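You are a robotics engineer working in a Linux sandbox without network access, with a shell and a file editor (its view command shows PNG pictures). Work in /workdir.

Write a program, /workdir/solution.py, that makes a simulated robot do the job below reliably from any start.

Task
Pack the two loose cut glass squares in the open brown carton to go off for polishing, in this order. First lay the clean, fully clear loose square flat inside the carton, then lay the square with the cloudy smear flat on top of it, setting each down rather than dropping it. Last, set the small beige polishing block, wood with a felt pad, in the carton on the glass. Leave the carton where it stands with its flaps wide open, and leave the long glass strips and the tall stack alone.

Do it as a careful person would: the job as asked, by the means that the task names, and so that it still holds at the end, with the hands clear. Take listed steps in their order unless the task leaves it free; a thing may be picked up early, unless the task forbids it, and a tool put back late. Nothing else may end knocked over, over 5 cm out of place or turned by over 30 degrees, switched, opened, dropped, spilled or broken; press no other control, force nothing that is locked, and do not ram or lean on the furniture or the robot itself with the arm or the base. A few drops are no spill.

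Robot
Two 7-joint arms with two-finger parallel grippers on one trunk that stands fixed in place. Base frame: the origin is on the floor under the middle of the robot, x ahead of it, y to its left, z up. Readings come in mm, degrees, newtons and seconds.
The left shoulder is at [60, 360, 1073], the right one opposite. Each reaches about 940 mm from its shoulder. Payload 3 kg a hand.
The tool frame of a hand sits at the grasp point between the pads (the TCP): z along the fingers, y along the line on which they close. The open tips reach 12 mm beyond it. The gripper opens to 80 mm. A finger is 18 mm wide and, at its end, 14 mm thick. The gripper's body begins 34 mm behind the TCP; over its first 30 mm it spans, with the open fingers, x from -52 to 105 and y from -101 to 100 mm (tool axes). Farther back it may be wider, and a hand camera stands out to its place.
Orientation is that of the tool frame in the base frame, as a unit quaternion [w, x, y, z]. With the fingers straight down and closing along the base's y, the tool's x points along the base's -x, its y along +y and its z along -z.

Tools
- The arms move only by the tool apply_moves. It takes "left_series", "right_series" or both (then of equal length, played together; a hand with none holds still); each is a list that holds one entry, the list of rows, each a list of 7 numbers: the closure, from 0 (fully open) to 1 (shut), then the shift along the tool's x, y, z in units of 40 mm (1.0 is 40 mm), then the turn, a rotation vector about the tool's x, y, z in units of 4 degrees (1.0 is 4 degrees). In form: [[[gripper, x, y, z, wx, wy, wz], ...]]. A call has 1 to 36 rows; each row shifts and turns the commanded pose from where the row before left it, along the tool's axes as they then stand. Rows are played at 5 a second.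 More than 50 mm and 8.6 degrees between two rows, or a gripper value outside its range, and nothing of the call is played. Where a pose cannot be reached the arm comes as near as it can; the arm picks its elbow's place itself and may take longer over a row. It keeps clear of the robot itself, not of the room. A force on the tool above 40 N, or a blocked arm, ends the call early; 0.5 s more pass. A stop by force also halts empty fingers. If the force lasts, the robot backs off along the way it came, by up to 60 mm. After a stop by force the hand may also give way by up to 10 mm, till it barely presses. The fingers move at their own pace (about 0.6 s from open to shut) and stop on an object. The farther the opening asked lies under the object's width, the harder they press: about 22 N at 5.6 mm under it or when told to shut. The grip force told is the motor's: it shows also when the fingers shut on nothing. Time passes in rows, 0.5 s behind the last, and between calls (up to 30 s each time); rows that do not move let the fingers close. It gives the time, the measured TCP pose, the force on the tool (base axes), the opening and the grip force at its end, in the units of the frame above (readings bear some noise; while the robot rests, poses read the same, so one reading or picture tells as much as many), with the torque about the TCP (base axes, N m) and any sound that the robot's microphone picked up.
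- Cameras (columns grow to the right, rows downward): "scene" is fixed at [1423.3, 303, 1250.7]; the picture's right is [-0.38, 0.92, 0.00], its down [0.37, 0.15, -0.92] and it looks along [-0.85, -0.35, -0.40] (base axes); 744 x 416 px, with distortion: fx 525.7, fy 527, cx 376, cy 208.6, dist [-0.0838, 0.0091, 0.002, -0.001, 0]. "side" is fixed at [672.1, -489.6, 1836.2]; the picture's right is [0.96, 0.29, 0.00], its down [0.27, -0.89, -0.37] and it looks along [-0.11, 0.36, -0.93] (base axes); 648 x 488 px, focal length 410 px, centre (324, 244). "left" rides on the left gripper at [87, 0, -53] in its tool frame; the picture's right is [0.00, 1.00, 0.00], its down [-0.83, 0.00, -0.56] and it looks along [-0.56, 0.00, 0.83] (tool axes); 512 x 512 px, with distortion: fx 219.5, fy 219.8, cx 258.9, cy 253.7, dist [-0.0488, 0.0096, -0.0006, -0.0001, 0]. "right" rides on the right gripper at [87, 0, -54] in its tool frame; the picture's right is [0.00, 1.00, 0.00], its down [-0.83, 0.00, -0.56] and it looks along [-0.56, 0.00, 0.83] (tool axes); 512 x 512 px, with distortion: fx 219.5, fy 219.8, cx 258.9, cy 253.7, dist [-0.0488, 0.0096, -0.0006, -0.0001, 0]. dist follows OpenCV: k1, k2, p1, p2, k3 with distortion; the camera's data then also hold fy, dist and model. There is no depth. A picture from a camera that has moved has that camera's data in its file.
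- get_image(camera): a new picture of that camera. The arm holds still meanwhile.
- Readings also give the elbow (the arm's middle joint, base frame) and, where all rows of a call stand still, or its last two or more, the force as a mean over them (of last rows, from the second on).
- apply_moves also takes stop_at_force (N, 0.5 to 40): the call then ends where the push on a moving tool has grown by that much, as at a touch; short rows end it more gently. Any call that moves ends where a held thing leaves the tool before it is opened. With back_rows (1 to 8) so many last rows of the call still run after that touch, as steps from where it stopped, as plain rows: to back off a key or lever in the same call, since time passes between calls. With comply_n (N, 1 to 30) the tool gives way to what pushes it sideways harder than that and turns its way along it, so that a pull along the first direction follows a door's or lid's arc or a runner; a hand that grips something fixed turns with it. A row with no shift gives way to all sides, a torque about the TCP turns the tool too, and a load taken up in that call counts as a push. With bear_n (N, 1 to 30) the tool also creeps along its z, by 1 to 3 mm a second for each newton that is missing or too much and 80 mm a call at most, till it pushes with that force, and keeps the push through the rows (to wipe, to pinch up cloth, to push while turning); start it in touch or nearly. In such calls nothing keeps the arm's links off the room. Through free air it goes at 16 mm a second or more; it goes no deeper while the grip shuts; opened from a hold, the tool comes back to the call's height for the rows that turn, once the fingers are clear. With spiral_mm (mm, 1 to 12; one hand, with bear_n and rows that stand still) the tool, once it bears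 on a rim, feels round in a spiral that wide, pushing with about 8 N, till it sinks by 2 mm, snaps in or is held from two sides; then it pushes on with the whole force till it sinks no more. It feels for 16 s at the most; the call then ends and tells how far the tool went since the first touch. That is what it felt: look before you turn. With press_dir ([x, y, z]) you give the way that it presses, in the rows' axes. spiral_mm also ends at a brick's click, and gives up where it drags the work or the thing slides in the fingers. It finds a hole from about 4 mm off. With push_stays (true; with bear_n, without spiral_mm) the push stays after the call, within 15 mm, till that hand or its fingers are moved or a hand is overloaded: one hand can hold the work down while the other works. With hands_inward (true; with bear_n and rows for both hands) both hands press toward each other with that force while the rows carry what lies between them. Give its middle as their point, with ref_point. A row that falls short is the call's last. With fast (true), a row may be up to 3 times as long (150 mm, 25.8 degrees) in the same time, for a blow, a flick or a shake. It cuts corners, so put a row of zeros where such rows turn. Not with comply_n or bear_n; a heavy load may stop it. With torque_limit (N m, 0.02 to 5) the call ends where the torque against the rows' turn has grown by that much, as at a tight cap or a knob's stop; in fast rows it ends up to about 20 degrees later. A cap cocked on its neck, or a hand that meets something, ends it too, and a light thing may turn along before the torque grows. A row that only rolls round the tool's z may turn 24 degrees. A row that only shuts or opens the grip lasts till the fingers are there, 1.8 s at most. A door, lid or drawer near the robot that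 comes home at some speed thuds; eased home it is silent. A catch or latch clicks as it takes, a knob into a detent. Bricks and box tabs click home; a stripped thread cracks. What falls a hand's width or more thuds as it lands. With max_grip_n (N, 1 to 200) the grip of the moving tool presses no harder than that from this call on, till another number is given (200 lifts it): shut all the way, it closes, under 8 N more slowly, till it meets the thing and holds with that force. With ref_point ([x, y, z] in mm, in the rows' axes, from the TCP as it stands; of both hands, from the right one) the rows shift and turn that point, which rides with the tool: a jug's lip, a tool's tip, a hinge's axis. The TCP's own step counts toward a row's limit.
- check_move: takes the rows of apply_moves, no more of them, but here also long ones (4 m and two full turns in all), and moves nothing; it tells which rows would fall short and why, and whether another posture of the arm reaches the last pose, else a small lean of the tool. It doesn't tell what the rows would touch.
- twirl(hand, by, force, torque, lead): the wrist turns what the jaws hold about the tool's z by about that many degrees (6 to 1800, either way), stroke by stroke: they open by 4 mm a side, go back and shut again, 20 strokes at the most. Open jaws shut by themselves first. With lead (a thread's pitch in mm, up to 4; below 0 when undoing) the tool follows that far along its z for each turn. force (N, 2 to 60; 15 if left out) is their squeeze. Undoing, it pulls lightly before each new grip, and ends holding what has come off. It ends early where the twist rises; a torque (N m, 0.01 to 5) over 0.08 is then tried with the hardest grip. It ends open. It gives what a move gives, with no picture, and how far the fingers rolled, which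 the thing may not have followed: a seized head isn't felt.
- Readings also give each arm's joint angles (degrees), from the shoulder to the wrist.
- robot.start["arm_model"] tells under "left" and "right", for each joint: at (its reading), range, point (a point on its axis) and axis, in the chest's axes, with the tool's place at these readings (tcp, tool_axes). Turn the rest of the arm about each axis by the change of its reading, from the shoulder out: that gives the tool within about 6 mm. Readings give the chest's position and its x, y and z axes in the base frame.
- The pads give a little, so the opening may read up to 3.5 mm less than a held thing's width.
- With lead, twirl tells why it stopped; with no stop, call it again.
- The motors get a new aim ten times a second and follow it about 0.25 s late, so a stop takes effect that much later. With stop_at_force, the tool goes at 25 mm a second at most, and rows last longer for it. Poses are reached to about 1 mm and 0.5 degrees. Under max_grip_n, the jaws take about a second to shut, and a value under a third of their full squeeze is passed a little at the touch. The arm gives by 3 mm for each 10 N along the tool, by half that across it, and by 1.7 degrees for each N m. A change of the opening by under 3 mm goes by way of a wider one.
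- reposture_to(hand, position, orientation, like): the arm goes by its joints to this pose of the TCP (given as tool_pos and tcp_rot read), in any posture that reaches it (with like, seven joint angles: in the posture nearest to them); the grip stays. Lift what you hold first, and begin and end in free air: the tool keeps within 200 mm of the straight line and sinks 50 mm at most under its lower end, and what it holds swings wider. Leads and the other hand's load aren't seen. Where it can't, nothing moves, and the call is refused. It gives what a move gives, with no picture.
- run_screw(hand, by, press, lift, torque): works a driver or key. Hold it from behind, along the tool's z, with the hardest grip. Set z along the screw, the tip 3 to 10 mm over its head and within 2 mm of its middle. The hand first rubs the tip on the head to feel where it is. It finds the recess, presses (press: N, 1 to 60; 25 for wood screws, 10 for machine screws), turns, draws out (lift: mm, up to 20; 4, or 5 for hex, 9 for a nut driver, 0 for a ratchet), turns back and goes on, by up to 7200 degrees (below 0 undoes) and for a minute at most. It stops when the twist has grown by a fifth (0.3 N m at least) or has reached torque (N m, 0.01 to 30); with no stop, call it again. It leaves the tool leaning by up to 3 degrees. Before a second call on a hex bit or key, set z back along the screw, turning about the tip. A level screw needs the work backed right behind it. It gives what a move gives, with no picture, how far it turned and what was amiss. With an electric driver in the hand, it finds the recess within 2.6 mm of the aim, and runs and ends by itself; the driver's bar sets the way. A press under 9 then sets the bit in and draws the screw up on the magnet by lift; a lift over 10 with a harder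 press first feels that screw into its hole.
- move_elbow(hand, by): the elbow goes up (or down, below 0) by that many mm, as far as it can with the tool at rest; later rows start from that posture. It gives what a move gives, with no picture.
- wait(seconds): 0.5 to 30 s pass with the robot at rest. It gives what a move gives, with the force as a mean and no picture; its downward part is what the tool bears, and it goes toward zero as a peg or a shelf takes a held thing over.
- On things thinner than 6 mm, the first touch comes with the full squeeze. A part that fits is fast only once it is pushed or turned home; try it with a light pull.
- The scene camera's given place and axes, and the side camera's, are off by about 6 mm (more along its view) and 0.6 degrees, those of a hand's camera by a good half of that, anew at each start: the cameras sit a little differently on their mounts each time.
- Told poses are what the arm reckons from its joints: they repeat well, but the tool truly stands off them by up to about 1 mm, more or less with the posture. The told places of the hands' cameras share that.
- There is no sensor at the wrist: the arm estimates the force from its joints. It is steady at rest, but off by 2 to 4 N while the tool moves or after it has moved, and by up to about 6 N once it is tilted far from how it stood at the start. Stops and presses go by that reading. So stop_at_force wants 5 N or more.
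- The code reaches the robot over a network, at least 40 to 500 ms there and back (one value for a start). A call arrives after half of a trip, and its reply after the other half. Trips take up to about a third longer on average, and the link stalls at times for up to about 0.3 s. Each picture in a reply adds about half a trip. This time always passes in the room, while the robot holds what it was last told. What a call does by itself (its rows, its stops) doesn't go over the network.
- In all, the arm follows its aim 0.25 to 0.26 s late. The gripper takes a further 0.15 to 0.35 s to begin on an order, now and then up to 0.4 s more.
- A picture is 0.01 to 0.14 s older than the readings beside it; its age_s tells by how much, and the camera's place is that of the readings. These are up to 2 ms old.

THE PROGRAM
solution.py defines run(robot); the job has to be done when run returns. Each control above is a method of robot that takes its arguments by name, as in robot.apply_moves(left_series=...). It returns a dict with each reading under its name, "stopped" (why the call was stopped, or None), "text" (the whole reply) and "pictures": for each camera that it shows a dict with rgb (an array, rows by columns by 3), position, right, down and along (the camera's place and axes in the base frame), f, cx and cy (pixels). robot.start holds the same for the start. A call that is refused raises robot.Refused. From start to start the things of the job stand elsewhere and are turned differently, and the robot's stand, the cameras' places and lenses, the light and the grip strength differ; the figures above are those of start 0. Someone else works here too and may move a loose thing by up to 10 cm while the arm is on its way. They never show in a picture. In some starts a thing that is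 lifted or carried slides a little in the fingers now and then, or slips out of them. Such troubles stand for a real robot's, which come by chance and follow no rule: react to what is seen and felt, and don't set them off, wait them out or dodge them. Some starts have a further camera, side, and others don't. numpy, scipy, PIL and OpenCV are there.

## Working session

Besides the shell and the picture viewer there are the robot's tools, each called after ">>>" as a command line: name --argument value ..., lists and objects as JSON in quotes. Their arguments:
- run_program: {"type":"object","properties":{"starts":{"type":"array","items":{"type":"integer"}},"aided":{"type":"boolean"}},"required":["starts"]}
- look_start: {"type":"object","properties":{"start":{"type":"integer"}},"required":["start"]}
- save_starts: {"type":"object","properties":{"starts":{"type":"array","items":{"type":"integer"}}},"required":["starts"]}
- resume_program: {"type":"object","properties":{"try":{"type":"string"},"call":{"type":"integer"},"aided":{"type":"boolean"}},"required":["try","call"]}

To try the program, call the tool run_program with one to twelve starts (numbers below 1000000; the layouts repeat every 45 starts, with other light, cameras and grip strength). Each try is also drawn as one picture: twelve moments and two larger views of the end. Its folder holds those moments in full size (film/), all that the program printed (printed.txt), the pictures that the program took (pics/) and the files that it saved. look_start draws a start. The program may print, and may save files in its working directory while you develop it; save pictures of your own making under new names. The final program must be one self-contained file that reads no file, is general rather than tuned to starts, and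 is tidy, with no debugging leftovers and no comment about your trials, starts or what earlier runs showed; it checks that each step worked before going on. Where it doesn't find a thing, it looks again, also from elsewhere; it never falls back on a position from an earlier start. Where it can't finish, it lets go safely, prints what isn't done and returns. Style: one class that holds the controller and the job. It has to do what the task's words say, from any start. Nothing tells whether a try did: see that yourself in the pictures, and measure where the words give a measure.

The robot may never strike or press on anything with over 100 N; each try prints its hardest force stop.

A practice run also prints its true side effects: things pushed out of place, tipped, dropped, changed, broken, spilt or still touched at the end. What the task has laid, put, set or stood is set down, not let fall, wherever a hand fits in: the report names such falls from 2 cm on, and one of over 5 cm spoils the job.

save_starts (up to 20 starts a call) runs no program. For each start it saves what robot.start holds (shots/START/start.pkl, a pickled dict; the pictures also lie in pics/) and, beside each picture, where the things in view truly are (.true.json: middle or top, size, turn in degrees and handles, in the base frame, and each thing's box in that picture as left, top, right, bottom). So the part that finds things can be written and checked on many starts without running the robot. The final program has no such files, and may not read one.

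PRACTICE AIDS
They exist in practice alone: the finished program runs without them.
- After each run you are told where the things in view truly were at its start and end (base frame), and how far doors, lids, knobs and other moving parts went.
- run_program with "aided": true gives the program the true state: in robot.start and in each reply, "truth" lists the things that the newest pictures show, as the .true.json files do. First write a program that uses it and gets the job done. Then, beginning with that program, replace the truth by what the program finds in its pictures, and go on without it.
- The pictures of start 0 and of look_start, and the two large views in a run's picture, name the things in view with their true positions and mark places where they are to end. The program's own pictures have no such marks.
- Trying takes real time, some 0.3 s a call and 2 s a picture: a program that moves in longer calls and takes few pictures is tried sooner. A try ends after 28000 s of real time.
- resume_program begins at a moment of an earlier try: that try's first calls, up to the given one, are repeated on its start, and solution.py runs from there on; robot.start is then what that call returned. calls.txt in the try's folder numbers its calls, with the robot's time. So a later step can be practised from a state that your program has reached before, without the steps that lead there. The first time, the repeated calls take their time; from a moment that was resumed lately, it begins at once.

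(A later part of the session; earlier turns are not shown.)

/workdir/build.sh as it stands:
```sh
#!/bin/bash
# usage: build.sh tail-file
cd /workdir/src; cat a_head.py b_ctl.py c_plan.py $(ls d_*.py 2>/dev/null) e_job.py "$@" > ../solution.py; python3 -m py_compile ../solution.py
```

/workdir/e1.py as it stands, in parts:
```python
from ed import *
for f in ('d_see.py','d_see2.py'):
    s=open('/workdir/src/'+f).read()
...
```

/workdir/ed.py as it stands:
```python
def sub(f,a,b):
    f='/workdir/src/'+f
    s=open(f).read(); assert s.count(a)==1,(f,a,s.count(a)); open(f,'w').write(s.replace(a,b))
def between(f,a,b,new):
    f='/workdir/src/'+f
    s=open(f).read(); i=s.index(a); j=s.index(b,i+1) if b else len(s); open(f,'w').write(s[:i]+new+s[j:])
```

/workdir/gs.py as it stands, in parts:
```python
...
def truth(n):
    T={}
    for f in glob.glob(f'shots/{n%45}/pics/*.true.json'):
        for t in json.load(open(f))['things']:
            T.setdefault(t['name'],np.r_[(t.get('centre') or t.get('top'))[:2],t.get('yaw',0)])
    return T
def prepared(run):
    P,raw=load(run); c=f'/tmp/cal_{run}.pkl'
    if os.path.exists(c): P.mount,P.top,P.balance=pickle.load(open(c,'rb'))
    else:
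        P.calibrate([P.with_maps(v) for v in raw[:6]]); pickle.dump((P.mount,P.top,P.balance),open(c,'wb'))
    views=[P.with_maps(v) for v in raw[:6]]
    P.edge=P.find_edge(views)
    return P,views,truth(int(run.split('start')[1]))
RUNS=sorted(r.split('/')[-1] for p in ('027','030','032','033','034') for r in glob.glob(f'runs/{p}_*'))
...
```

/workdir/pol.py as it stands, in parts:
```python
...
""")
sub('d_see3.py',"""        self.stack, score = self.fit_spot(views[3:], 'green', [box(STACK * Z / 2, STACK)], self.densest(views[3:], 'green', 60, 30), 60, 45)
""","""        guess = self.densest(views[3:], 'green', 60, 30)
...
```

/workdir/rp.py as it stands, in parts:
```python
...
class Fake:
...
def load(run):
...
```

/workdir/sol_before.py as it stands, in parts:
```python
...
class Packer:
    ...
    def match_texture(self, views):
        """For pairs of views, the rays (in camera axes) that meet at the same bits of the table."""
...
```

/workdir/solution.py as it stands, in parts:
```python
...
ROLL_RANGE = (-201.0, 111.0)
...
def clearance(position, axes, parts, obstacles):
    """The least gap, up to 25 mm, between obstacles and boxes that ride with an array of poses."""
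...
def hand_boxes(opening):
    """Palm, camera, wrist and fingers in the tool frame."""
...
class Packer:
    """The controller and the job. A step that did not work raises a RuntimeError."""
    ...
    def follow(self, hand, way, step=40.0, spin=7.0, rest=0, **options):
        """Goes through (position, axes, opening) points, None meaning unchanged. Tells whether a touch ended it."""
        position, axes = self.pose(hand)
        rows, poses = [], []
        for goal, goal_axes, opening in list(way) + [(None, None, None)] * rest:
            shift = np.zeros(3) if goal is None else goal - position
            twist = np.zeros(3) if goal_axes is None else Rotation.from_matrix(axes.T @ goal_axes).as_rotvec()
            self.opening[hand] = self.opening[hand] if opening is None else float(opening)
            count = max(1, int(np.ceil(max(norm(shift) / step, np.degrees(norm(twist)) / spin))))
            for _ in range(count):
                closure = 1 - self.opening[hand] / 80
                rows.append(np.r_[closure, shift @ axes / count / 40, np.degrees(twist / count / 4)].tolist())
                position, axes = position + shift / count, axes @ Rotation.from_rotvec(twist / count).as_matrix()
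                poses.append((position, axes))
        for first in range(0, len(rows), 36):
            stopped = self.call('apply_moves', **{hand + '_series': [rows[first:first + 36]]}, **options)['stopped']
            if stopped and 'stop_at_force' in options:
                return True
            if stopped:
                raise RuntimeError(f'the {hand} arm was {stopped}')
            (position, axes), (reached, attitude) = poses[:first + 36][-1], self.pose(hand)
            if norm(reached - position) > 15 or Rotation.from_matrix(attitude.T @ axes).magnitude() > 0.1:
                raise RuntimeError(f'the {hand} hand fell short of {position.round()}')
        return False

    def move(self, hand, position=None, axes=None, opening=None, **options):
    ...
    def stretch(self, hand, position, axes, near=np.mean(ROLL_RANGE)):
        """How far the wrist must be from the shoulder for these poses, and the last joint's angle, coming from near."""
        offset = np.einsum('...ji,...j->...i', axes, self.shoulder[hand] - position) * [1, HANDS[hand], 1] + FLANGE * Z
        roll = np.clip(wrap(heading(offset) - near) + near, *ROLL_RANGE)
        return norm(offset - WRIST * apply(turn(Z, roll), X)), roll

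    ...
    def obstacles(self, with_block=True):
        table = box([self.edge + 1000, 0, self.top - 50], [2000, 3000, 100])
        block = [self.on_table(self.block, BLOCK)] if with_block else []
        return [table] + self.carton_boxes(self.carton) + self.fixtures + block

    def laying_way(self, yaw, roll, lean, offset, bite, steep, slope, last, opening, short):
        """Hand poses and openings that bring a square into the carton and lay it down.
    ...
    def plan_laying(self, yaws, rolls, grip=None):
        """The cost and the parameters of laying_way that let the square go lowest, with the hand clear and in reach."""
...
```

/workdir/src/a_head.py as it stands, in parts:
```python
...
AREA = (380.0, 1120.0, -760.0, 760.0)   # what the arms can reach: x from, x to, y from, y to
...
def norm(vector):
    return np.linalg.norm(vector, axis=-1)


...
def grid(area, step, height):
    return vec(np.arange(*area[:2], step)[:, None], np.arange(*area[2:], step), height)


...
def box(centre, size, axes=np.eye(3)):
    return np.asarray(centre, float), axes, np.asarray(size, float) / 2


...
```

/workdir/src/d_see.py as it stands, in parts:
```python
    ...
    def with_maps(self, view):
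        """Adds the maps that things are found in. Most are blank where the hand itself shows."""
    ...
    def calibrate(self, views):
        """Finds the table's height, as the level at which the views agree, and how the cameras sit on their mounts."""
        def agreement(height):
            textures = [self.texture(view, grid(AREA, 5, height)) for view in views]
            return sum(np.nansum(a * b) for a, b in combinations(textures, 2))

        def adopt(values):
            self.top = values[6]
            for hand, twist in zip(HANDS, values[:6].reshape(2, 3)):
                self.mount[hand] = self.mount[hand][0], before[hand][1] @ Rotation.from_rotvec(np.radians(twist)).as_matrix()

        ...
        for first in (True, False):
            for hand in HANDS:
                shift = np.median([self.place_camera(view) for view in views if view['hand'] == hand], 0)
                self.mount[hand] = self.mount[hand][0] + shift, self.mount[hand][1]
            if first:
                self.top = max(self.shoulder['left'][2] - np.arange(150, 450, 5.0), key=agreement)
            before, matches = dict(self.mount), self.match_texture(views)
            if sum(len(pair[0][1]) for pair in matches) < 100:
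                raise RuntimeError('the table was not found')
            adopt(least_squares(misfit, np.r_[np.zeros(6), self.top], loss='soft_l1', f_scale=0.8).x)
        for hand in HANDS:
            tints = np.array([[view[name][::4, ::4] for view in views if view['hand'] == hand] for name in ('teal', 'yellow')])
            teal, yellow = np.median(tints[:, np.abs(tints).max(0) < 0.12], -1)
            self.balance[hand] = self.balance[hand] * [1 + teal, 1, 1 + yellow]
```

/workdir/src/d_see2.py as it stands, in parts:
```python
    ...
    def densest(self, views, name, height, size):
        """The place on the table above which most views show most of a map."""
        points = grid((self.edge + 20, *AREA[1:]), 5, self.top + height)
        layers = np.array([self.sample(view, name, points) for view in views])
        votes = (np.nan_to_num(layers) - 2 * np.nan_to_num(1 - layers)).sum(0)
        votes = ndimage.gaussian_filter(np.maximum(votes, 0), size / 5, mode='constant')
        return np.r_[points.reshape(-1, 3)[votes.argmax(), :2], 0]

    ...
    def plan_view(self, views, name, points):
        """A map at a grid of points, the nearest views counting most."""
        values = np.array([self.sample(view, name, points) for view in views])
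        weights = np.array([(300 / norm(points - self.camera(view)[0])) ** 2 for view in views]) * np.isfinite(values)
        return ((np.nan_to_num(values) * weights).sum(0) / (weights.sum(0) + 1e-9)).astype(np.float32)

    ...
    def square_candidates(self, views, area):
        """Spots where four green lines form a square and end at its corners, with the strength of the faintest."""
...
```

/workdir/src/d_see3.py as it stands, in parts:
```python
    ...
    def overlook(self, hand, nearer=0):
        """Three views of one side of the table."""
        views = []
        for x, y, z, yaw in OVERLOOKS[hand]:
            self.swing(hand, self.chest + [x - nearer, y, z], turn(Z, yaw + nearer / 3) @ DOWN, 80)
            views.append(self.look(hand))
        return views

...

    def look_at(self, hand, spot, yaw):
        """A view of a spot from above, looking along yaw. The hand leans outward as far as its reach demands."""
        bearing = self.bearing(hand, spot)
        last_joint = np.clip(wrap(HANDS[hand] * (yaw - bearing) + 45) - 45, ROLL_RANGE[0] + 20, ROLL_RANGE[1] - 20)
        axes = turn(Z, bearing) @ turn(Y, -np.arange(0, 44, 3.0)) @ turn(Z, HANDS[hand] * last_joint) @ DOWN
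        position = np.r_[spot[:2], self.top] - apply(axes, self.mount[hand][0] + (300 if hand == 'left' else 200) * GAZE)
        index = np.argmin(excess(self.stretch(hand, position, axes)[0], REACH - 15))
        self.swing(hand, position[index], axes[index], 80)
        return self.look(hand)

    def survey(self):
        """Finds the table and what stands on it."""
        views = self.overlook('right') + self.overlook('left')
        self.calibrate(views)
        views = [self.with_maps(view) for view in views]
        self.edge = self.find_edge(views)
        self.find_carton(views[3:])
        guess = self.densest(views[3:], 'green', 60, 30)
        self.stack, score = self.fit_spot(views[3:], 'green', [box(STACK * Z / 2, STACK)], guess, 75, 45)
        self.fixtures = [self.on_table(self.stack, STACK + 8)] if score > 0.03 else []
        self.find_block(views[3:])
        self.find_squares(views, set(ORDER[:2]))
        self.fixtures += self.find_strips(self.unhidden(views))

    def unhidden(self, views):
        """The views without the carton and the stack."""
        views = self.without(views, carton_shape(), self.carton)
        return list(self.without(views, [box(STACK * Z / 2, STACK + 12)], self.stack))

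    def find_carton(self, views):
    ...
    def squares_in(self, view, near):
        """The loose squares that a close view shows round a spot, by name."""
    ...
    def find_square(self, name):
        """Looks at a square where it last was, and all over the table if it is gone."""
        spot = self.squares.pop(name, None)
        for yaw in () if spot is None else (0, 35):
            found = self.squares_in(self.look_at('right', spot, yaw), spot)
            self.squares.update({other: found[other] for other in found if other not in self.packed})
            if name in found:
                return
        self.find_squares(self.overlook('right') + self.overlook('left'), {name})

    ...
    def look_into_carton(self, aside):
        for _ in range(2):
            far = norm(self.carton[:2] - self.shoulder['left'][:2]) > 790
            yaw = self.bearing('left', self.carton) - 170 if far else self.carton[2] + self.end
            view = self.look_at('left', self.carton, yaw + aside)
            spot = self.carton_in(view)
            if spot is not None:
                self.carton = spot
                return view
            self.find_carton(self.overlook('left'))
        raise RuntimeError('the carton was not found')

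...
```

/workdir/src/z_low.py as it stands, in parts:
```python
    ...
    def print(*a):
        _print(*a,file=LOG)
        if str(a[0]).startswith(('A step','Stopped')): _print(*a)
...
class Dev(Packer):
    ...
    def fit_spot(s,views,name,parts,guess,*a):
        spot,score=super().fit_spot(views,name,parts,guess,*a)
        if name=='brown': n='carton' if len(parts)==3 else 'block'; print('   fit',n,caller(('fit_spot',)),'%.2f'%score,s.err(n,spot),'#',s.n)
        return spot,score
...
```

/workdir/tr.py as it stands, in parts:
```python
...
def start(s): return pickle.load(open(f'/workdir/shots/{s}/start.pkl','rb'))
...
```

```bash
cd /workdir && cat > gs3.py <<'EOF'
from gs import *
for run in RUNS[int(sys.argv[1])::2]:
    P,views,T=prepared(run); c=T['small carton']
    m=sum(len(p[0][1]) for p in P.match_texture(views))
    P.find_carton(views[3:])
    gs=P.densest(views[3:],'green',60,30); P.stack,ss=P.fit_spot(views[3:],'green',[S.box(S.STACK*S.Z/2,S.STACK)],gs,75,45)
    cand=P.square_candidates(P.unhidden(views),(P.edge-60,950,-700,700))
    ranks=[next((i for i,(s,p) in enumerate(cand) if S.norm((p-T[n])[:2])<15),99) for n in ('single glass square','smeared glass square')]
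    sc=[cand[r][0] if r<99 else 0 for r in ranks]
    other=max([s for i,(s,p) in enumerate(cand) if i not in ranks] or [0])
    pts=S.grid((S.AREA[0],700,-450,450),1,P.top); prof=np.median(P.plan_view(views,'teal',pts),1); d=np.abs(prof[4:]-prof[:-4]); k=d.argmax(); d2=np.r_[d[:max(0,k-10)],d[k+10:]].max()
    print(run,m,P.top-800,P.edge-(T['first square of the single glass strip'][0]-52),d[k]/d2,max(ranks),min(sc),other,flush=True)
EOF
(OMP_NUM_THREADS=1 python3 gs3.py 0 > /tmp/g0.txt 2>&1 & OMP_NUM_THREADS=1 python3 gs3.py 1 > /tmp/g1.txt 2>&1; wait); python3 - <<'EOF'
import numpy as np
L=[l.split() for f in ('/tmp/g0.txt','/tmp/g1.txt') for l in open(f)]
A=np.array([l[1:] for l in L],float); print(len(A))
for i,n in enumerate('matches top_err edge_err edge_ratio worst_rank min_score other_score'.split()):
    o=np.argsort(A[:,i]); print('%-12s min %.3f (%s) med %.3f max %.3f (%s)'%(n,A[o[0],i],L[o[0]][0],np.median(A[:,i]),A[o[-1],i],L[o[-1]][0]))
EOF
```

```text
58
matches      min 1043.000 (027_start67) med 1323.500 max 1592.000 (030_start50)
top_err      min -2.126 (034_start43) med -0.407 max 1.647 (034_start38)
edge_err     min -2.000 (027_start63) med 0.000 max 2.000 (032_start96)
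edge_ratio   min 2.918 (033_start112) med 7.926 max 14.434 (032_start95)
worst_rank   min 1.000 (027_start60) med 1.000 max 1.000 (034_start44)
min_score    min 0.019 (032_start90) med 0.029 max 0.039 (032_start93)
other_score  min 0.008 (033_start108) med 0.013 max 0.015 (033_start98)
```

```bash
cd /workdir && python3 - <<'EOF'
from ed import sub
sub('d_see.py','''        """Finds the table's height, as the level at which the views agree, and how the cameras sit on their mounts."""
''','''        """Finds the table's height, as the level at which the views agree, and how the cameras sit. Tells if it could."""
''')
sub('d_see.py',"                raise RuntimeError('the table was not found')\n","                return False\n")
sub('d_see.py',"            self.balance[hand] = self.balance[hand] * [1 + teal, 1, 1 + yellow]\n","            self.balance[hand] = self.balance[hand] * [1 + teal, 1, 1 + yellow]\n        return True\n")
sub('d_see3.py','''    def survey(self):
        """Finds the table and what stands on it."""
        views = self.overlook('right') + self.overlook('left')
        self.calibrate(views)
        views = [self.with_maps(view) for view in views]
''','''    def find_table(self):
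        """Views of the table from both hands, with the cameras calibrated on them."""
        for nearer in (0, 70):
            views = self.overlook('right', nearer) + self.overlook('left', nearer)
            if self.calibrate(views):
                return [self.with_maps(view) for view in views]
        raise RuntimeError('the table was not found')

    def survey(self):
        """Finds the table and what stands on it."""
        views = self.find_table()
''')
sub('d_see3.py','''    def look_at(self, hand, spot, yaw):
        """A view of a spot from above, looking along yaw. The hand leans outward as far as its reach demands."""
''','''    def look_at(self, hand, spot, yaw, aside=0):
        """A view of a spot from above, along yaw or turned aside. The hand leans outward as far as its reach demands."""
''')
sub('d_see3.py','''ROLL_RANGE[0] + 20, ROLL_RANGE[1] - 20)
''','''ROLL_RANGE[0] + 20, ROLL_RANGE[1] - 20)
        last_joint -= np.copysign(aside, last_joint + 45)
''')
sub('d_see3.py','''        for yaw in () if spot is None else (0, 35):
            found = self.squares_in(self.look_at('right', spot, yaw), spot)
''','''        for aside in () if spot is None else (0, 35):
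            found = self.squares_in(self.look_at('right', spot, 0, aside), spot)
''')
sub('d_see3.py',"self.look_at('left', self.carton, yaw + aside)","self.look_at('left', self.carton, yaw, aside)")
EOF
./build.sh z_final.py && diff sol_v034.py solution.py | grep -c '^[<>]'; awk 'length>128 {print FNR": "length}' solution.py; tail -n 4 solution.py; grep -n -E "open\(|pickle|truth|import " solution.py
```

```text
54


def run(robot):
    Packer(robot).run()
8:from contextlib import suppress
9:from itertools import combinations, product
11:import cv2
12:import numpy as np
13:from scipy import ndimage
14:from scipy.optimize import least_squares
15:from scipy.spatial.transform import Rotation
```

>>> run_program --starts '[80,81,82,83,84,85,86,87,88,89]'

```text
start 80: the program ran to its end; ended at 287 s after 129 calls; force stops 0; side effects: none; picture: runs/038_start80/film.png
truly, at the start (base frame, mm): single glass square middle [559.0, -258.0, 802.0], turned -165.0 degrees; small carton top [908.0, 218.0, 804.0], turned 43.0 degrees; smeared glass square middle [640.0, -444.0, 802.0], turned -28.0 degrees; felt polishing block middle [716.0, 388.0, 815.0], turned 15.0 degrees; carton back flap middle [843.0, 289.0, 886.0], turned to 150.0 degrees (shut 0.0, open 150.0); second square of the single glass strip middle [661.0, 1.0, 802.0], turned -91.0 degrees; first square of the single glass strip middle [552.0, 3.0, 802.0], turned -91.0 degrees; small carton middle [908.0, 218.0, 835.0], turned 43.0 degrees; third square of the single glass strip middle [770.0, -1.0, 802.0], turned -91.0 degrees; carton front flap middle [973.0, 147.0, 886.0], turned to 150.0 degrees (shut 0.0, open 150.0); first square of the left glass strip middle [806.0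, -338.0, 802.0], turned -90.0 degrees; fourth square of the single glass strip middle [879.0, -2.0, 802.0], turned -91.0 degrees
truly, at the end (base frame, mm): single glass square middle [920.0, 229.0, 806.0], turned -137.0 degrees; small carton top [909.0, 218.0, 804.0], turned 43.0 degrees; smeared glass square middle [919.0, 231.0, 811.0], turned 43.0 degrees; felt polishing block middle [897.0, 213.0, 829.0], turned 157.0 degrees; first square of the single glass strip middle [552.0, 3.0, 802.0], turned -91.0 degrees; second square of the single glass strip middle [661.0, 1.0, 802.0], turned -91.0 degrees; carton back flap middle [844.0, 289.0, 886.0], turned to 150.0 degrees (shut 0.0, open 150.0); first square of the right glass strip middle [807.0, -558.0, 802.0], turned -90.0 degrees; first square of the middle glass strip middle [806.0, -448.0, 802.0], turned -90.0 degrees; third square of the single glass strip middle [770.0, -1.0, 802.0], turned -91.0 degrees
truly, parts that move: carton back flap turns from 0 (shut) to 150 (open) degrees: 150 at the start, 150 to 150 on the way, 150 at the end; carton front flap turns from 0 (shut) to 150 (open) degrees: 150 at the start, 150 to 150 on the way, 150 at the end

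start 81: the program ran to its end; ended at 308 s after 127 calls; force stops 0; side effects: none; picture: runs/038_start81/film.png
truly, at the start (base frame, mm): single glass square middle [571.0, -110.0, 802.0], turned 78.0 degrees; small carton top [878.0, 441.0, 804.0], turned -97.0 degrees; smeared glass square middle [623.0, -307.0, 802.0], turned -177.0 degrees; felt polishing block middle [704.0, 493.0, 815.0], turned -28.0 degrees; carton front flap middle [782.0, 453.0, 886.0], turned to 150.0 degrees (shut 0.0, open 150.0); second square of the single glass strip middle [611.0, 51.0, 802.0], turned -91.0 degrees; first square of the single glass strip middle [502.0, 53.0, 802.0], turned -91.0 degrees; third square of the single glass strip middle [720.0, 49.0, 802.0], turned -91.0 degrees; first square of the left glass strip middle [756.0, -288.0, 802.0], turned -90.0 degrees; small carton middle [878.0, 441.0, 835.0], turned -97.0 degrees
truly, at the end (base frame, mm): single glass square middle [879.0, 459.0, 806.0], turned 173.0 degrees; small carton top [878.0, 443.0, 804.0], turned -97.0 degrees; smeared glass square middle [879.0, 458.0, 811.0], turned -97.0 degrees; felt polishing block middle [879.0, 452.0, 829.0], turned -161.0 degrees; first square of the single glass strip middle [502.0, 53.0, 802.0], turned -91.0 degrees; second square of the single glass strip middle [611.0, 51.0, 802.0], turned -91.0 degrees; first square of the right glass strip middle [757.0, -508.0, 802.0], turned -90.0 degrees; third square of the single glass strip middle [720.0, 49.0, 802.0], turned -91.0 degrees; first square of the middle glass strip middle [756.0, -398.0, 802.0], turned -90.0 degrees; first square of the short glass strip middle [774.0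, -651.0, 802.0], turned -91.0 degrees; carton front flap middle [783.0, 455.0, 886.0], turned to 150.0 degrees (shut 0.0, open 150.0)
truly, parts that move: carton front flap turns from 0 (shut) to 150 (open) degrees: 150 at the start, 150 to 150 on the way, 150 at the end; carton back flap turns from 0 (shut) to 150 (open) degrees: 150 at the start, 150 to 150 on the way, 150 at the end

start 82: the program ran to its end; ended at 385 s after 147 calls; force stops 0; side effects: none; picture: runs/038_start82/film.png
truly, at the start (base frame, mm): single glass square middle [645.0, -154.0, 802.0], turned 143.0 degrees; small carton top [747.0, 308.0, 804.0], turned 82.0 degrees; smeared glass square middle [611.0, -573.0, 802.0], turned 52.0 degrees; felt polishing block middle [771.0, 540.0, 815.0], turned 158.0 degrees; carton back flap middle [652.0, 322.0, 886.0], turned to 150.0 degrees (shut 0.0, open 150.0); first square of the single glass strip middle [552.0, 3.0, 802.0], turned -91.0 degrees; second square of the single glass strip middle [661.0, 1.0, 802.0], turned -91.0 degrees; first square of the left glass strip middle [806.0, -338.0, 802.0], turned -90.0 degrees; small carton middle [747.0, 308.0, 835.0], turned 82.0 degrees; third square of the single glass strip middle [770.0, -1.0, 802.0], turned -91.0 degrees; carton front flap middle [842.0, 294.0, 886.0], turned to 150.0 degrees (shut 0.0, open 150.0); first square of the middle glass strip middle [806.0, -448.0, 802.0], turned -90.0 degrees
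truly, at the end (base frame, mm): single glass square middle [751.0, 324.0, 806.0], turned -98.0 degrees; small carton top [747.0, 309.0, 804.0], turned 82.0 degrees; smeared glass square middle [752.0, 323.0, 811.0], turned 172.0 degrees; felt polishing block middle [759.0, 313.0, 829.0], turned 172.0 degrees; carton back flap middle [652.0, 322.0, 886.0], turned to 150.0 degrees (shut 0.0, open 150.0); first square of the single glass strip middle [552.0, 3.0, 802.0], turned -91.0 degrees; small carton middle [747.0, 309.0, 835.0], turned 82.0 degrees; second square of the single glass strip middle [661.0, 1.0, 802.0], turned -91.0 degrees; carton front flap middle [843.0, 295.0, 886.0], turned to 150.0 degrees (shut 0.0, open 150.0); first square of the right glass strip middle [807.0, -558.0, 802.0], turned -90.0 degrees; first square of the middle glass strip middle [806.0, -448.0, 802.0], turned -90.0 degrees; third square of the single glass strip middle [770.0, -1.0, 802.0], turned -91.0 degrees
truly, parts that move: carton back flap turns from 0 (shut) to 150 (open) degrees: 150 at the start, 150 to 150 on the way, 150 at the end; carton front flap turns from 0 (shut) to 150 (open) degrees: 150 at the start, 150 to 150 on the way, 150 at the end
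A step failed: the left arm was stopped in row 11 (left hand): the held thing left the tool; the commanded pose is now the measured one.

start 83: the program ran to its end; ended at 688 s after 252 calls; force stops 0; side effects: none; picture: runs/038_start83/film.png
truly, at the start (base frame, mm): single glass square middle [691.0, -90.0, 802.0], turned -12.0 degrees; small carton top [973.0, 361.0, 804.0], turned 32.0 degrees; smeared glass square middle [600.0, -270.0, 802.0], turned 2.0 degrees; felt polishing block middle [837.0, 557.0, 815.0], turned 36.0 degrees; first square of the left glass strip middle [806.0, -288.0, 802.0], turned -90.0 degrees; second square of the single glass strip middle [661.0, 51.0, 802.0], turned -91.0 degrees; first square of the single glass strip middle [553.0, 53.0, 802.0], turned -91.0 degrees; third square of the single glass strip middle [770.0, 49.0, 802.0], turned -91.0 degrees; first square of the middle glass strip middle [806.0, -398.0, 802.0], turned -90.0 degrees; second square of the left glass strip middle [915.0, -288.0, 802.0], turned -90.0 degrees; fourth square of the single glass strip middle [879.0, 48.0, 802.0], turned -91.0 degrees
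truly, at the end (base frame, mm): single glass square middle [522.0, -140.0, 802.0], turned -6.0 degrees; small carton top [973.0, 361.0, 804.0], turned 32.0 degrees; smeared glass square middle [600.0, -270.0, 802.0], turned 2.0 degrees; felt polishing block middle [837.0, 557.0, 815.0], turned 36.0 degrees; first square of the single glass strip middle [553.0, 53.0, 802.0], turned -91.0 degrees; second square of the single glass strip middle [661.0, 51.0, 802.0], turned -91.0 degrees; first square of the right glass strip middle [807.0, -508.0, 802.0], turned -90.0 degrees; third square of the single glass strip middle [770.0, 49.0, 802.0], turned -91.0 degrees; first square of the middle glass strip middle [806.0, -398.0, 802.0], turned -90.0 degrees
truly, parts that move: carton front flap turns from 0 (shut) to 150 (open) degrees: 150 at the start, 150 to 150 on the way, 150 at the end; carton back flap turns from 0 (shut) to 150 (open) degrees: 150 at the start, 150 to 150 on the way, 150 at the end
A step failed: the clear square lies badly in the fingers.
A step failed: the clear square lies badly in the fingers.
A step failed: the clear square lies badly in the fingers.
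A step failed: the clear square lies badly in the fingers.
A step failed: the clear square lies badly in the fingers.
A step failed: the clear square lies badly in the fingers.
A step failed: the clear square lies badly in the fingers.
A step failed: the clear square lies badly in the fingers.
Stopped, as the clear square could not be packed. Not packed: clear square, smeared square, block.

start 84: the program ran to its end; ended at 398 s after 152 calls; force stops 0; side effects: none; picture: runs/038_start84/film.png
truly, at the start (base frame, mm): single glass square middle [633.0, -218.0, 802.0], turned 137.0 degrees; small carton top [925.0, 114.0, 804.0], turned 72.0 degrees; smeared glass square middle [619.0, -515.0, 802.0], turned 95.0 degrees; felt polishing block middle [614.0, 380.0, 815.0], turned 63.0 degrees; second square of the single glass strip middle [661.0, -49.0, 802.0], turned -91.0 degrees; first square of the single glass strip middle [552.0, -47.0, 802.0], turned -91.0 degrees; first square of the left glass strip middle [806.0, -388.0, 802.0], turned -90.0 degrees; carton back flap middle [833.0, 143.0, 886.0], turned to 150.0 degrees (shut 0.0, open 150.0); third square of the single glass strip middle [770.0, -51.0, 802.0], turned -91.0 degrees
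truly, at the end (base frame, mm): single glass square middle [930.0, 129.0, 806.0], turned 162.0 degrees; small carton top [925.0, 115.0, 804.0], turned 72.0 degrees; smeared glass square middle [929.0, 128.0, 811.0], turned 162.0 degrees; felt polishing block middle [915.0, 121.0, 829.0], turned 162.0 degrees; first square of the single glass strip middle [552.0, -47.0, 802.0], turned -91.0 degrees; carton back flap middle [834.0, 145.0, 886.0], turned to 150.0 degrees (shut 0.0, open 150.0); second square of the single glass strip middle [661.0, -49.0, 802.0], turned -91.0 degrees; first square of the middle glass strip middle [806.0, -498.0, 802.0], turned -90.0 degrees; first square of the right glass strip middle [807.0, -608.0, 802.0], turned -90.0 degrees; first square of the left glass strip middle [806.0, -388.0, 802.0], turned -90.0 degrees
truly, parts that move: carton back flap turns from 0 (shut) to 150 (open) degrees: 150 at the start, 150 to 150 on the way, 150 at the end; carton front flap turns from 0 (shut) to 150 (open) degrees: 150 at the start, 150 to 150 on the way, 150 at the end
A step failed: the smeared square lies badly in the fingers.

start 85: the program ran to its end; ended at 279 s after 128 calls; force stops 0; side effects: none; picture: runs/038_start85/film.png
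truly, at the start (base frame, mm): single glass square middle [569.0, -211.0, 802.0], turned -127.0 degrees; small carton top [603.0, 160.0, 804.0], turned -96.0 degrees; smeared glass square middle [631.0, -465.0, 802.0], turned -175.0 degrees; felt polishing block middle [791.0, 314.0, 815.0], turned 25.0 degrees; carton front flap middle [507.0, 170.0, 886.0], turned to 150.0 degrees (shut 0.0, open 150.0); carton back flap middle [699.0, 150.0, 886.0], turned to 150.0 degrees (shut 0.0, open 150.0); small carton middle [603.0, 160.0, 835.0], turned -96.0 degrees; second square of the single glass strip middle [611.0, 1.0, 802.0], turned -91.0 degrees; first square of the single glass strip middle [502.0, 3.0, 802.0], turned -91.0 degrees; third square of the single glass strip middle [720.0, -1.0, 802.0], turned -91.0 degrees; first square of the left glass strip middle [756.0, -338.0, 802.0], turned -90.0 degrees
truly, at the end (base frame, mm): single glass square middle [605.0, 177.0, 806.0], turned -5.0 degrees; small carton top [604.0, 162.0, 804.0], turned -95.0 degrees; smeared glass square middle [606.0, 177.0, 811.0], turned -95.0 degrees; felt polishing block middle [616.0, 166.0, 829.0], turned -5.0 degrees; carton front flap middle [508.0, 170.0, 886.0], turned to 150.0 degrees (shut 0.0, open 150.0); small carton middle [604.0, 162.0, 835.0], turned -95.0 degrees; carton back flap middle [700.0, 153.0, 886.0], turned to 150.0 degrees (shut 0.0, open 150.0); first square of the single glass strip middle [502.0, 3.0, 802.0], turned -91.0 degrees; second square of the single glass strip middle [611.0, 1.0, 802.0], turned -91.0 degrees; first square of the right glass strip middle [757.0, -558.0, 802.0], turned -90.0 degrees; first square of the middle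 glass strip middle [756.0, -448.0, 802.0], turned -90.0 degrees; third square of the single glass strip middle [720.0, -1.0, 802.0], turned -91.0 degrees; first square of the left glass strip middle [756.0, -338.0, 802.0], turned -90.0 degrees; first square of the short glass strip middle [774.0, -701.0, 802.0], turned -91.0 degrees
truly, parts that move: carton front flap turns from 0 (shut) to 150 (open) degrees: 150 at the start, 150 to 150 on the way, 150 at the end; carton back flap turns from 0 (shut) to 150 (open) degrees: 150 at the start, 150 to 150 on the way, 150 at the end

start 86: the program ran to its end; ended at 366 s after 147 calls; force stops 0; side effects: none; picture: runs/038_start86/film.png
truly, at the start (base frame, mm): single glass square middle [725.0, -116.0, 802.0], turned -20.0 degrees; small carton top [611.0, 380.0, 804.0], turned 66.0 degrees; smeared glass square middle [606.0, -393.0, 802.0], turned -76.0 degrees; felt polishing block middle [825.0, 460.0, 815.0], turned 98.0 degrees; carton front flap middle [699.0, 340.0, 886.0], turned to 150.0 degrees (shut 0.0, open 150.0); carton back flap middle [523.0, 420.0, 886.0], turned to 150.0 degrees (shut 0.0, open 150.0); small carton middle [611.0, 380.0, 835.0], turned 66.0 degrees; first square of the single glass strip middle [553.0, 53.0, 802.0], turned -91.0 degrees; second square of the single glass strip middle [661.0, 51.0, 802.0], turned -91.0 degrees; third square of the single glass strip middle [770.0, 49.0, 802.0], turned -91.0 degrees; first square of the left glass strip middle [806.0, -288.0, 802.0], turned -90.0 degrees; fourth square of the single glass strip middle [879.0, 48.0, 802.0], turned -91.0 degrees
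truly, at the end (base frame, mm): single glass square middle [619.0, 394.0, 806.0], turned 66.0 degrees; small carton top [612.0, 381.0, 804.0], turned 66.0 degrees; smeared glass square middle [618.0, 394.0, 811.0], turned -24.0 degrees; felt polishing block middle [623.0, 383.0, 829.0], turned 154.0 degrees; carton back flap middle [524.0, 421.0, 886.0], turned to 150.0 degrees (shut 0.0, open 150.0); carton front flap middle [699.0, 341.0, 886.0], turned to 150.0 degrees (shut 0.0, open 150.0); first square of the single glass strip middle [553.0, 53.0, 802.0], turned -91.0 degrees; small carton middle [612.0, 381.0, 835.0], turned 66.0 degrees; second square of the single glass strip middle [661.0, 51.0, 802.0], turned -91.0 degrees; first square of the right glass strip middle [807.0, -508.0, 802.0], turned -90.0 degrees; third square of the single glass strip middle [770.0, 49.0, 802.0], turned -91.0 degrees; first square of the middle glass strip middle [806.0, -398.0, 802.0], turned -90.0 degrees
truly, parts that move: carton front flap turns from 0 (shut) to 150 (open) degrees: 150 at the start, 150 to 150 on the way, 150 at the end; carton back flap turns from 0 (shut) to 150 (open) degrees: 150 at the start, 150 to 150 on the way, 150 at the end
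A step failed: the left arm was stopped in row 7 (left hand): the held thing left the tool; the commanded pose is now the measured one.

start 87: the program ran to its end; ended at 286 s after 128 calls; force stops 0; side effects: none; picture: runs/038_start87/film.png
truly, at the start (base frame, mm): single glass square middle [653.0, -354.0, 802.0], turned -110.0 degrees; small carton top [873.0, 139.0, 804.0], turned -158.0 degrees; smeared glass square middle [553.0, -559.0, 802.0], turned 1.0 degrees; felt polishing block middle [658.0, 322.0, 815.0], turned 175.0 degrees; first square of the single glass strip middle [552.0, -47.0, 802.0], turned -91.0 degrees; second square of the single glass strip middle [661.0, -49.0, 802.0], turned -91.0 degrees; carton front flap middle [837.0, 228.0, 886.0], turned to 150.0 degrees (shut 0.0, open 150.0); third square of the single glass strip middle [770.0, -51.0, 802.0], turned -91.0 degrees; carton back flap middle [909.0, 50.0, 886.0], turned to 150.0 degrees (shut 0.0, open 150.0); small carton middle [873.0, 139.0, 835.0], turned -158.0 degrees
truly, at the end (base frame, mm): single glass square middle [889.0, 145.0, 806.0], turned -67.0 degrees; small carton top [874.0, 139.0, 804.0], turned -157.0 degrees; smeared glass square middle [888.0, 146.0, 811.0], turned 23.0 degrees; felt polishing block middle [861.0, 139.0, 829.0], turned -42.0 degrees; first square of the single glass strip middle [552.0, -47.0, 802.0], turned -91.0 degrees; carton front flap middle [837.0, 228.0, 886.0], turned to 150.0 degrees (shut 0.0, open 150.0); second square of the single glass strip middle [661.0, -49.0, 802.0], turned -91.0 degrees; first square of the middle glass strip middle [806.0, -498.0, 802.0], turned -90.0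 degrees; first square of the right glass strip middle [807.0, -608.0, 802.0], turned -90.0 degrees; first square of the left glass strip middle [806.0, -388.0, 802.0], turned -90.0 degrees
truly, parts that move: carton front flap turns from 0 (shut) to 150 (open) degrees: 150 at the start, 150 to 150 on the way, 150 at the end; carton back flap turns from 0 (shut) to 150 (open) degrees: 150 at the start, 150 to 150 on the way, 150 at the end

start 88: the program ran to its end; ended at 291 s after 128 calls; force stops 0; side effects: none; picture: runs/038_start88/film.png
truly, at the start (base frame, mm): single glass square middle [687.0, -251.0, 802.0], turned -116.0 degrees; small carton top [896.0, 347.0, 804.0], turned 101.0 degrees; smeared glass square middle [626.0, -555.0, 802.0], turned 130.0 degrees; felt polishing block middle [700.0, 368.0, 815.0], turned -10.0 degrees; carton back flap middle [801.0, 329.0, 886.0], turned to 150.0 degrees (shut 0.0, open 150.0); first square of the single glass strip middle [602.0, -47.0, 802.0], turned -91.0 degrees; second square of the single glass strip middle [711.0, -49.0, 802.0], turned -91.0 degrees; first square of the left glass strip middle [856.0, -388.0, 802.0], turned -90.0 degrees
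truly, at the end (base frame, mm): single glass square middle [898.0, 329.0, 806.0], turned -169.0 degrees; small carton top [896.0, 344.0, 804.0], turned 101.0 degrees; smeared glass square middle [899.0, 329.0, 811.0], turned 101.0 degrees; felt polishing block middle [885.0, 347.0, 829.0], turned -169.0 degrees; carton back flap middle [801.0, 325.0, 886.0], turned to 150.0 degrees (shut 0.0, open 150.0); first square of the single glass strip middle [602.0, -47.0, 802.0], turned -91.0 degrees; second square of the single glass strip middle [711.0, -49.0, 802.0], turned -91.0 degrees
truly, parts that move: carton back flap turns from 0 (shut) to 150 (open) degrees: 150 at the start, 150 to 150 on the way, 150 at the end; carton front flap turns from 0 (shut) to 150 (open) degrees: 150 at the start, 150 to 150 on the way, 150 at the end

start 89: the program ran to its end; ended at 276 s after 126 calls; force stops 0; side effects: none; picture: runs/038_start89/film.png
truly, at the start (base frame, mm): single glass square middle [618.0, -161.0, 802.0], turned -140.0 degrees; small carton top [927.0, 197.0, 804.0], turned 118.0 degrees; smeared glass square middle [570.0, -515.0, 802.0], turned -4.0 degrees; felt polishing block middle [668.0, 502.0, 815.0], turned -62.0 degrees; first square of the single glass strip middle [552.0, 3.0, 802.0], turned -91.0 degrees; first square of the left glass strip middle [806.0, -338.0, 802.0], turned -90.0 degrees; first square of the middle glass strip middle [806.0, -448.0, 802.0], turned -90.0 degrees; second square of the single glass strip middle [661.0, 1.0, 802.0], turned -91.0 degrees
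truly, at the end (base frame, mm): single glass square middle [935.0, 180.0, 806.0], turned -151.0 degrees; small carton top [927.0, 193.0, 804.0], turned 119.0 degrees; smeared glass square middle [937.0, 181.0, 811.0], turned -61.0 degrees; felt polishing block middle [919.0, 202.0, 829.0], turned -178.0 degrees; first square of the single glass strip middle [552.0, 3.0, 802.0], turned -91.0 degrees; second square of the single glass strip middle [661.0, 1.0, 802.0], turned -91.0 degrees; carton back flap middle [843.0, 147.0, 886.0], turned to 150.0 degrees (shut 0.0, open 150.0); first square of the right glass strip middle [807.0, -558.0, 802.0], turned -90.0 degrees; first square of the middle glass strip middle [806.0, -448.0, 802.0], turned -90.0 degrees; third square of the single glass strip middle [770.0, -1.0, 802.0], turned -91.0 degrees
truly, parts that move: carton back flap turns from 0 (shut) to 150 (open) degrees: 150 at the start, 150 to 150 on the way, 150 at the end; carton front flap turns from 0 (shut) to 150 (open) degrees: 150 at the start, 150 to 150 on the way, 150 at the end
```

```bash
cd /workdir && cat > t7.py <<'EOF'
import sys,pickle,numpy as np
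from gs import truth
from rp import Fake
import solution as S
np.set_printoptions(precision=0,suppress=True,linewidth=200)
def setup(n):
    T=truth(n); st=pickle.load(open(f'shots/{n}/start.pkl','rb'))
    P=S.Packer(Fake(st)); P.top=800.; P.edge=round(T['first square of the single glass strip'][0]-52,-1); P.carton=T['small carton']; P.block=T['felt polishing block']
    return P
def show(P,c,p):
    pos,ax,gap=P.laying_way(**p); j=P.stretch('left',pos[0],ax[0])[1]; s,_=P.stretch('left',pos,ax,j)
    room=S.clearance(pos,ax,S.hand_boxes(gap),P.obstacles())
    return 'c %.0f %s st %.0f@%d room %.1f@%d j %.0f'%(c,np.array(list(p.values())),s.max(),s.argmax(),room.min(),room.argmin(),j)
if __name__=='__main__':
  for n in map(int,sys.argv[1:]):
    P=setup(n); print('layout',n,'(yaw roll lean offset bite steep slope last opening short)')
    for r in (0,180):
        c,p=P.plan_laying([P.carton[2],P.carton[2]+180],(r,)); print(' ',show(P,c,p))
    c,p=P.plan_laying([P.carton[2],P.carton[2]+180],(0,180))
    g=np.array([p['lean'],p['offset'],p['bite']])
    for d in ([0,0,0],[0,0,3],[0,0,-3],[3,0,0],[-3,0,0],[0,4,0],[0,-4,0]):
        print('    ',d,show(P,*P.plan_laying([p['yaw']],[p['roll']],g+d)))
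EOF
python3 t7.py 38 39 30
```

```text
layout 38 (yaw roll lean offset bite steep slope last opening short)
  c 43 [32.  0.  1. 38.  5. 53. 54. 32. 55. 10.] st 714@3 room 2.5@9 j -40
  c 42 [ 32. 180.  -4.  37.   5.  52.  58.  29.  14.  10.] st 714@8 room 2.5@11 j -201
     [0, 0, 0] c 37 [ 32. 180.  -4.  37.   5.  51.  58.  29.  14.  10.] st 714@8 room 2.6@3 j -201
     [0, 0, 3] c 50 [ 32. 180.  -4.  37.   8.  51.  58.  27.  14.  10.] st 714@3 room -0.4@3 j -201
     [0, 0, -3] c 35 [ 32. 180.  -4.  37.   2.  51.  57.  29.  14.   5.] st 714@3 room 2.5@3 j -201
     [3, 0, 0] c 37 [ 32. 180.  -1.  37.   5.  51.  56.  29.  15.   9.] st 714@8 room 2.6@11 j -201
     [-3, 0, 0] c 47 [ 32. 180.  -7.  37.   5.  51.  58.  29.  15.  10.] st 713@8 room 0.5@3 j -201
     [0, 4, 0] c 41 [ 32. 180.  -4.  41.   5.  53.  58.  28.  15.  10.] st 714@3 room 1.7@3 j -201
     [0, -4, 0] c 38 [ 32. 180.  -4.  33.   5.  51.  57.  29.  14.  10.] st 714@3 room 2.5@3 j -201
layout 39 (yaw roll lean offset bite steep slope last opening short)
  c 44 [252.   0.  27. -23.   5.  75.  64.  35.  50.   0.] st 714@0 room 2.5@11 j -186
  c 41 [ 72. 180. -26.  24.  14.  71.  64.  35.  47.   0.] st 714@0 room 2.6@11 j -178
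     [0, 0, 0] c 38 [ 72. 180. -26.  24.  14.  71.  64.  35.  47.   0.] st 714@0 room 2.5@11 j -177
     [0, 0, 3] c 41 [ 72. 180. -26.  24.  17.  72.  64.  35.  49.   0.] st 715@0 room 2.5@11 j -178
     [0, 0, -3] c 38 [ 72. 180. -26.  24.  11.  69.  64.  35.  47.   0.] st 713@0 room 2.5@11 j -177
     [3, 0, 0] c 58 [ 72. 180. -23.  24.  14.  75.  64.  33.  45.   0.] st 721@0 room 2.5@11 j -179
     [-3, 0, 0] c 42 [ 72. 180. -29.  24.  14.  68.  64.  39.  45.   0.] st 707@0 room 2.5@11 j -177
     [0, 4, 0] c 41 [ 72. 180. -26.  28.  14.  68.  64.  38.  45.   0.] st 710@0 room 2.5@10 j -177
     [0, -4, 0] c 49 [ 72. 180. -26.  20.  14.  74.  64.  35.  44.   0.] st 718@0 room 2.5@11 j -178
layout 30 (yaw roll lean offset bite steep slope last opening short)
  c 81 [ 32.   0. -18.  38.   5.  55.  64.  27.  44.   0.] st 714@3 room -6.7@2 j -35
  c 53 [ 32. 180. -10.  37.   5.  52.  57.  31.  15.  10.] st 714@3 room 0.9@3 j -201
     [0, 0, 0] c 48 [ 32. 180. -10.  37.   5.  52.  57.  31.  16.  10.] st 714@3 room 0.9@3 j -201
     [0, 0, 3] c 64 [ 32. 180. -10.  37.   8.  51.  58.  28.  16.  10.] st 714@3 room -3.0@3 j -201
     [0, 0, -3] c 42 [ 32. 180. -10.  37.   2.  53.  57.  34.  14.  10.] st 714@8 room 2.5@10 j -201
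     [3, 0, 0] c 51 [ 32. 180.  -7.  37.   5.  50.  55.  29.  14.  10.] st 714@3 room 0.1@3 j -201
     [-3, 0, 0] c 53 [ 32. 180. -13.  37.   5.  54.  59.  31.  21.  10.] st 714@3 room -0.1@3 j -201
     [0, 4, 0] c 56 [ 32. 180. -10.  41.   5.  53.  59.  31.  14.  10.] st 714@3 room -0.8@3 j -201
     [0, -4, 0] c 54 [ 32. 180. -10.  33.   5.  51.  56.  29.  16.  10.] st 714@3 room -0.6@3 j -201
```

```bash
cd /workdir && cp solution.py sol_v038.py && ./build.sh z_aided.py && python3 - <<'EOF'
import glob,cv2,numpy as np
fs=sorted(glob.glob('/workdir/runs/038_start83/pics/*left.png'))[3:13]
ims=[cv2.putText(cv2.resize(cv2.imread(f),(300,300)),f.split('/')[-1][:3],(5,20),0,0.7,(0,255,255),2) for f in fs]
cv2.imwrite('/workdir/v/a.png',np.vstack([np.hstack(ims[i:i+5]) for i in range(0,len(ims),5)]))
EOF
```

```text
(no output)
```

>>> run_program --starts '[83,84]' --aided true

```text
start 83: the program ran to its end; ended at 597 s after 224 calls; force stops 0; side effects: none; picture: runs/039_start83/film.png
truly, at the start (base frame, mm): single glass square middle [691.0, -90.0, 802.0], turned -12.0 degrees; small carton top [973.0, 361.0, 804.0], turned 32.0 degrees; smeared glass square middle [600.0, -270.0, 802.0], turned 2.0 degrees; felt polishing block middle [837.0, 557.0, 815.0], turned 36.0 degrees; first square of the left glass strip middle [806.0, -288.0, 802.0], turned -90.0 degrees; second square of the single glass strip middle [661.0, 51.0, 802.0], turned -91.0 degrees; first square of the single glass strip middle [553.0, 53.0, 802.0], turned -91.0 degrees; third square of the single glass strip middle [770.0, 49.0, 802.0], turned -91.0 degrees; first square of the middle glass strip middle [806.0, -398.0, 802.0], turned -90.0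 degrees; second square of the left glass strip middle [915.0, -288.0, 802.0], turned -90.0 degrees; fourth square of the single glass strip middle [879.0, 48.0, 802.0], turned -91.0 degrees
truly, at the end (base frame, mm): single glass square middle [982.0, 367.0, 806.0], turned 31.0 degrees; small carton top [969.0, 361.0, 804.0], turned 32.0 degrees; smeared glass square middle [979.0, 369.0, 811.0], turned 30.0 degrees; felt polishing block middle [957.0, 355.0, 829.0], turned 157.0 degrees; first square of the single glass strip middle [553.0, 53.0, 802.0], turned -91.0 degrees; second square of the single glass strip middle [661.0, 51.0, 802.0], turned -91.0 degrees; first square of the right glass strip middle [807.0, -508.0, 802.0], turned -90.0 degrees; third square of the single glass strip middle [770.0, 49.0, 802.0], turned -91.0 degrees; first square of the middle glass strip middle [806.0, -398.0, 802.0], turned -90.0 degrees
truly, parts that move: carton front flap turns from 0 (shut) to 150 (open) degrees: 150 at the start, 150 to 150 on the way, 150 at the end; carton back flap turns from 0 (shut) to 150 (open) degrees: 150 at the start, 150 to 150 on the way, 150 at the end
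A step failed: the clear square lies badly in the fingers.
A step failed: the clear square lies badly in the fingers.
A step failed: the clear square lies badly in the fingers.
A step failed: the clear square lies badly in the fingers.

start 84: the program ran to its end; ended at 428 s after 161 calls; force stops 0; side effects: none; picture: runs/039_start84/film.png
truly, at the start (base frame, mm): single glass square middle [633.0, -218.0, 802.0], turned 137.0 degrees; small carton top [925.0, 114.0, 804.0], turned 72.0 degrees; smeared glass square middle [619.0, -515.0, 802.0], turned 95.0 degrees; felt polishing block middle [614.0, 380.0, 815.0], turned 63.0 degrees; second square of the single glass strip middle [661.0, -49.0, 802.0], turned -91.0 degrees; first square of the single glass strip middle [552.0, -47.0, 802.0], turned -91.0 degrees; first square of the left glass strip middle [806.0, -388.0, 802.0], turned -90.0 degrees; carton back flap middle [833.0, 143.0, 886.0], turned to 150.0 degrees (shut 0.0, open 150.0); third square of the single glass strip middle [770.0, -51.0, 802.0], turned -91.0 degrees
truly, at the end (base frame, mm): single glass square middle [931.0, 129.0, 806.0], turned 162.0 degrees; small carton top [925.0, 115.0, 804.0], turned 72.0 degrees; smeared glass square middle [931.0, 128.0, 811.0], turned 162.0 degrees; felt polishing block middle [915.0, 120.0, 829.0], turned 162.0 degrees; first square of the single glass strip middle [552.0, -47.0, 802.0], turned -91.0 degrees; carton back flap middle [834.0, 145.0, 886.0], turned to 150.0 degrees (shut 0.0, open 150.0); second square of the single glass strip middle [661.0, -49.0, 802.0], turned -91.0 degrees; first square of the middle glass strip middle [806.0, -498.0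, 802.0], turned -90.0 degrees; first square of the right glass strip middle [807.0, -608.0, 802.0], turned -90.0 degrees; first square of the left glass strip middle [806.0, -388.0, 802.0], turned -90.0 degrees
truly, parts that move: carton back flap turns from 0 (shut) to 150 (open) degrees: 150 at the start, 150 to 150 on the way, 150 at the end; carton front flap turns from 0 (shut) to 150 (open) degrees: 150 at the start, 150 to 150 on the way, 150 at the end
A step failed: the clear square lies badly in the fingers.
```

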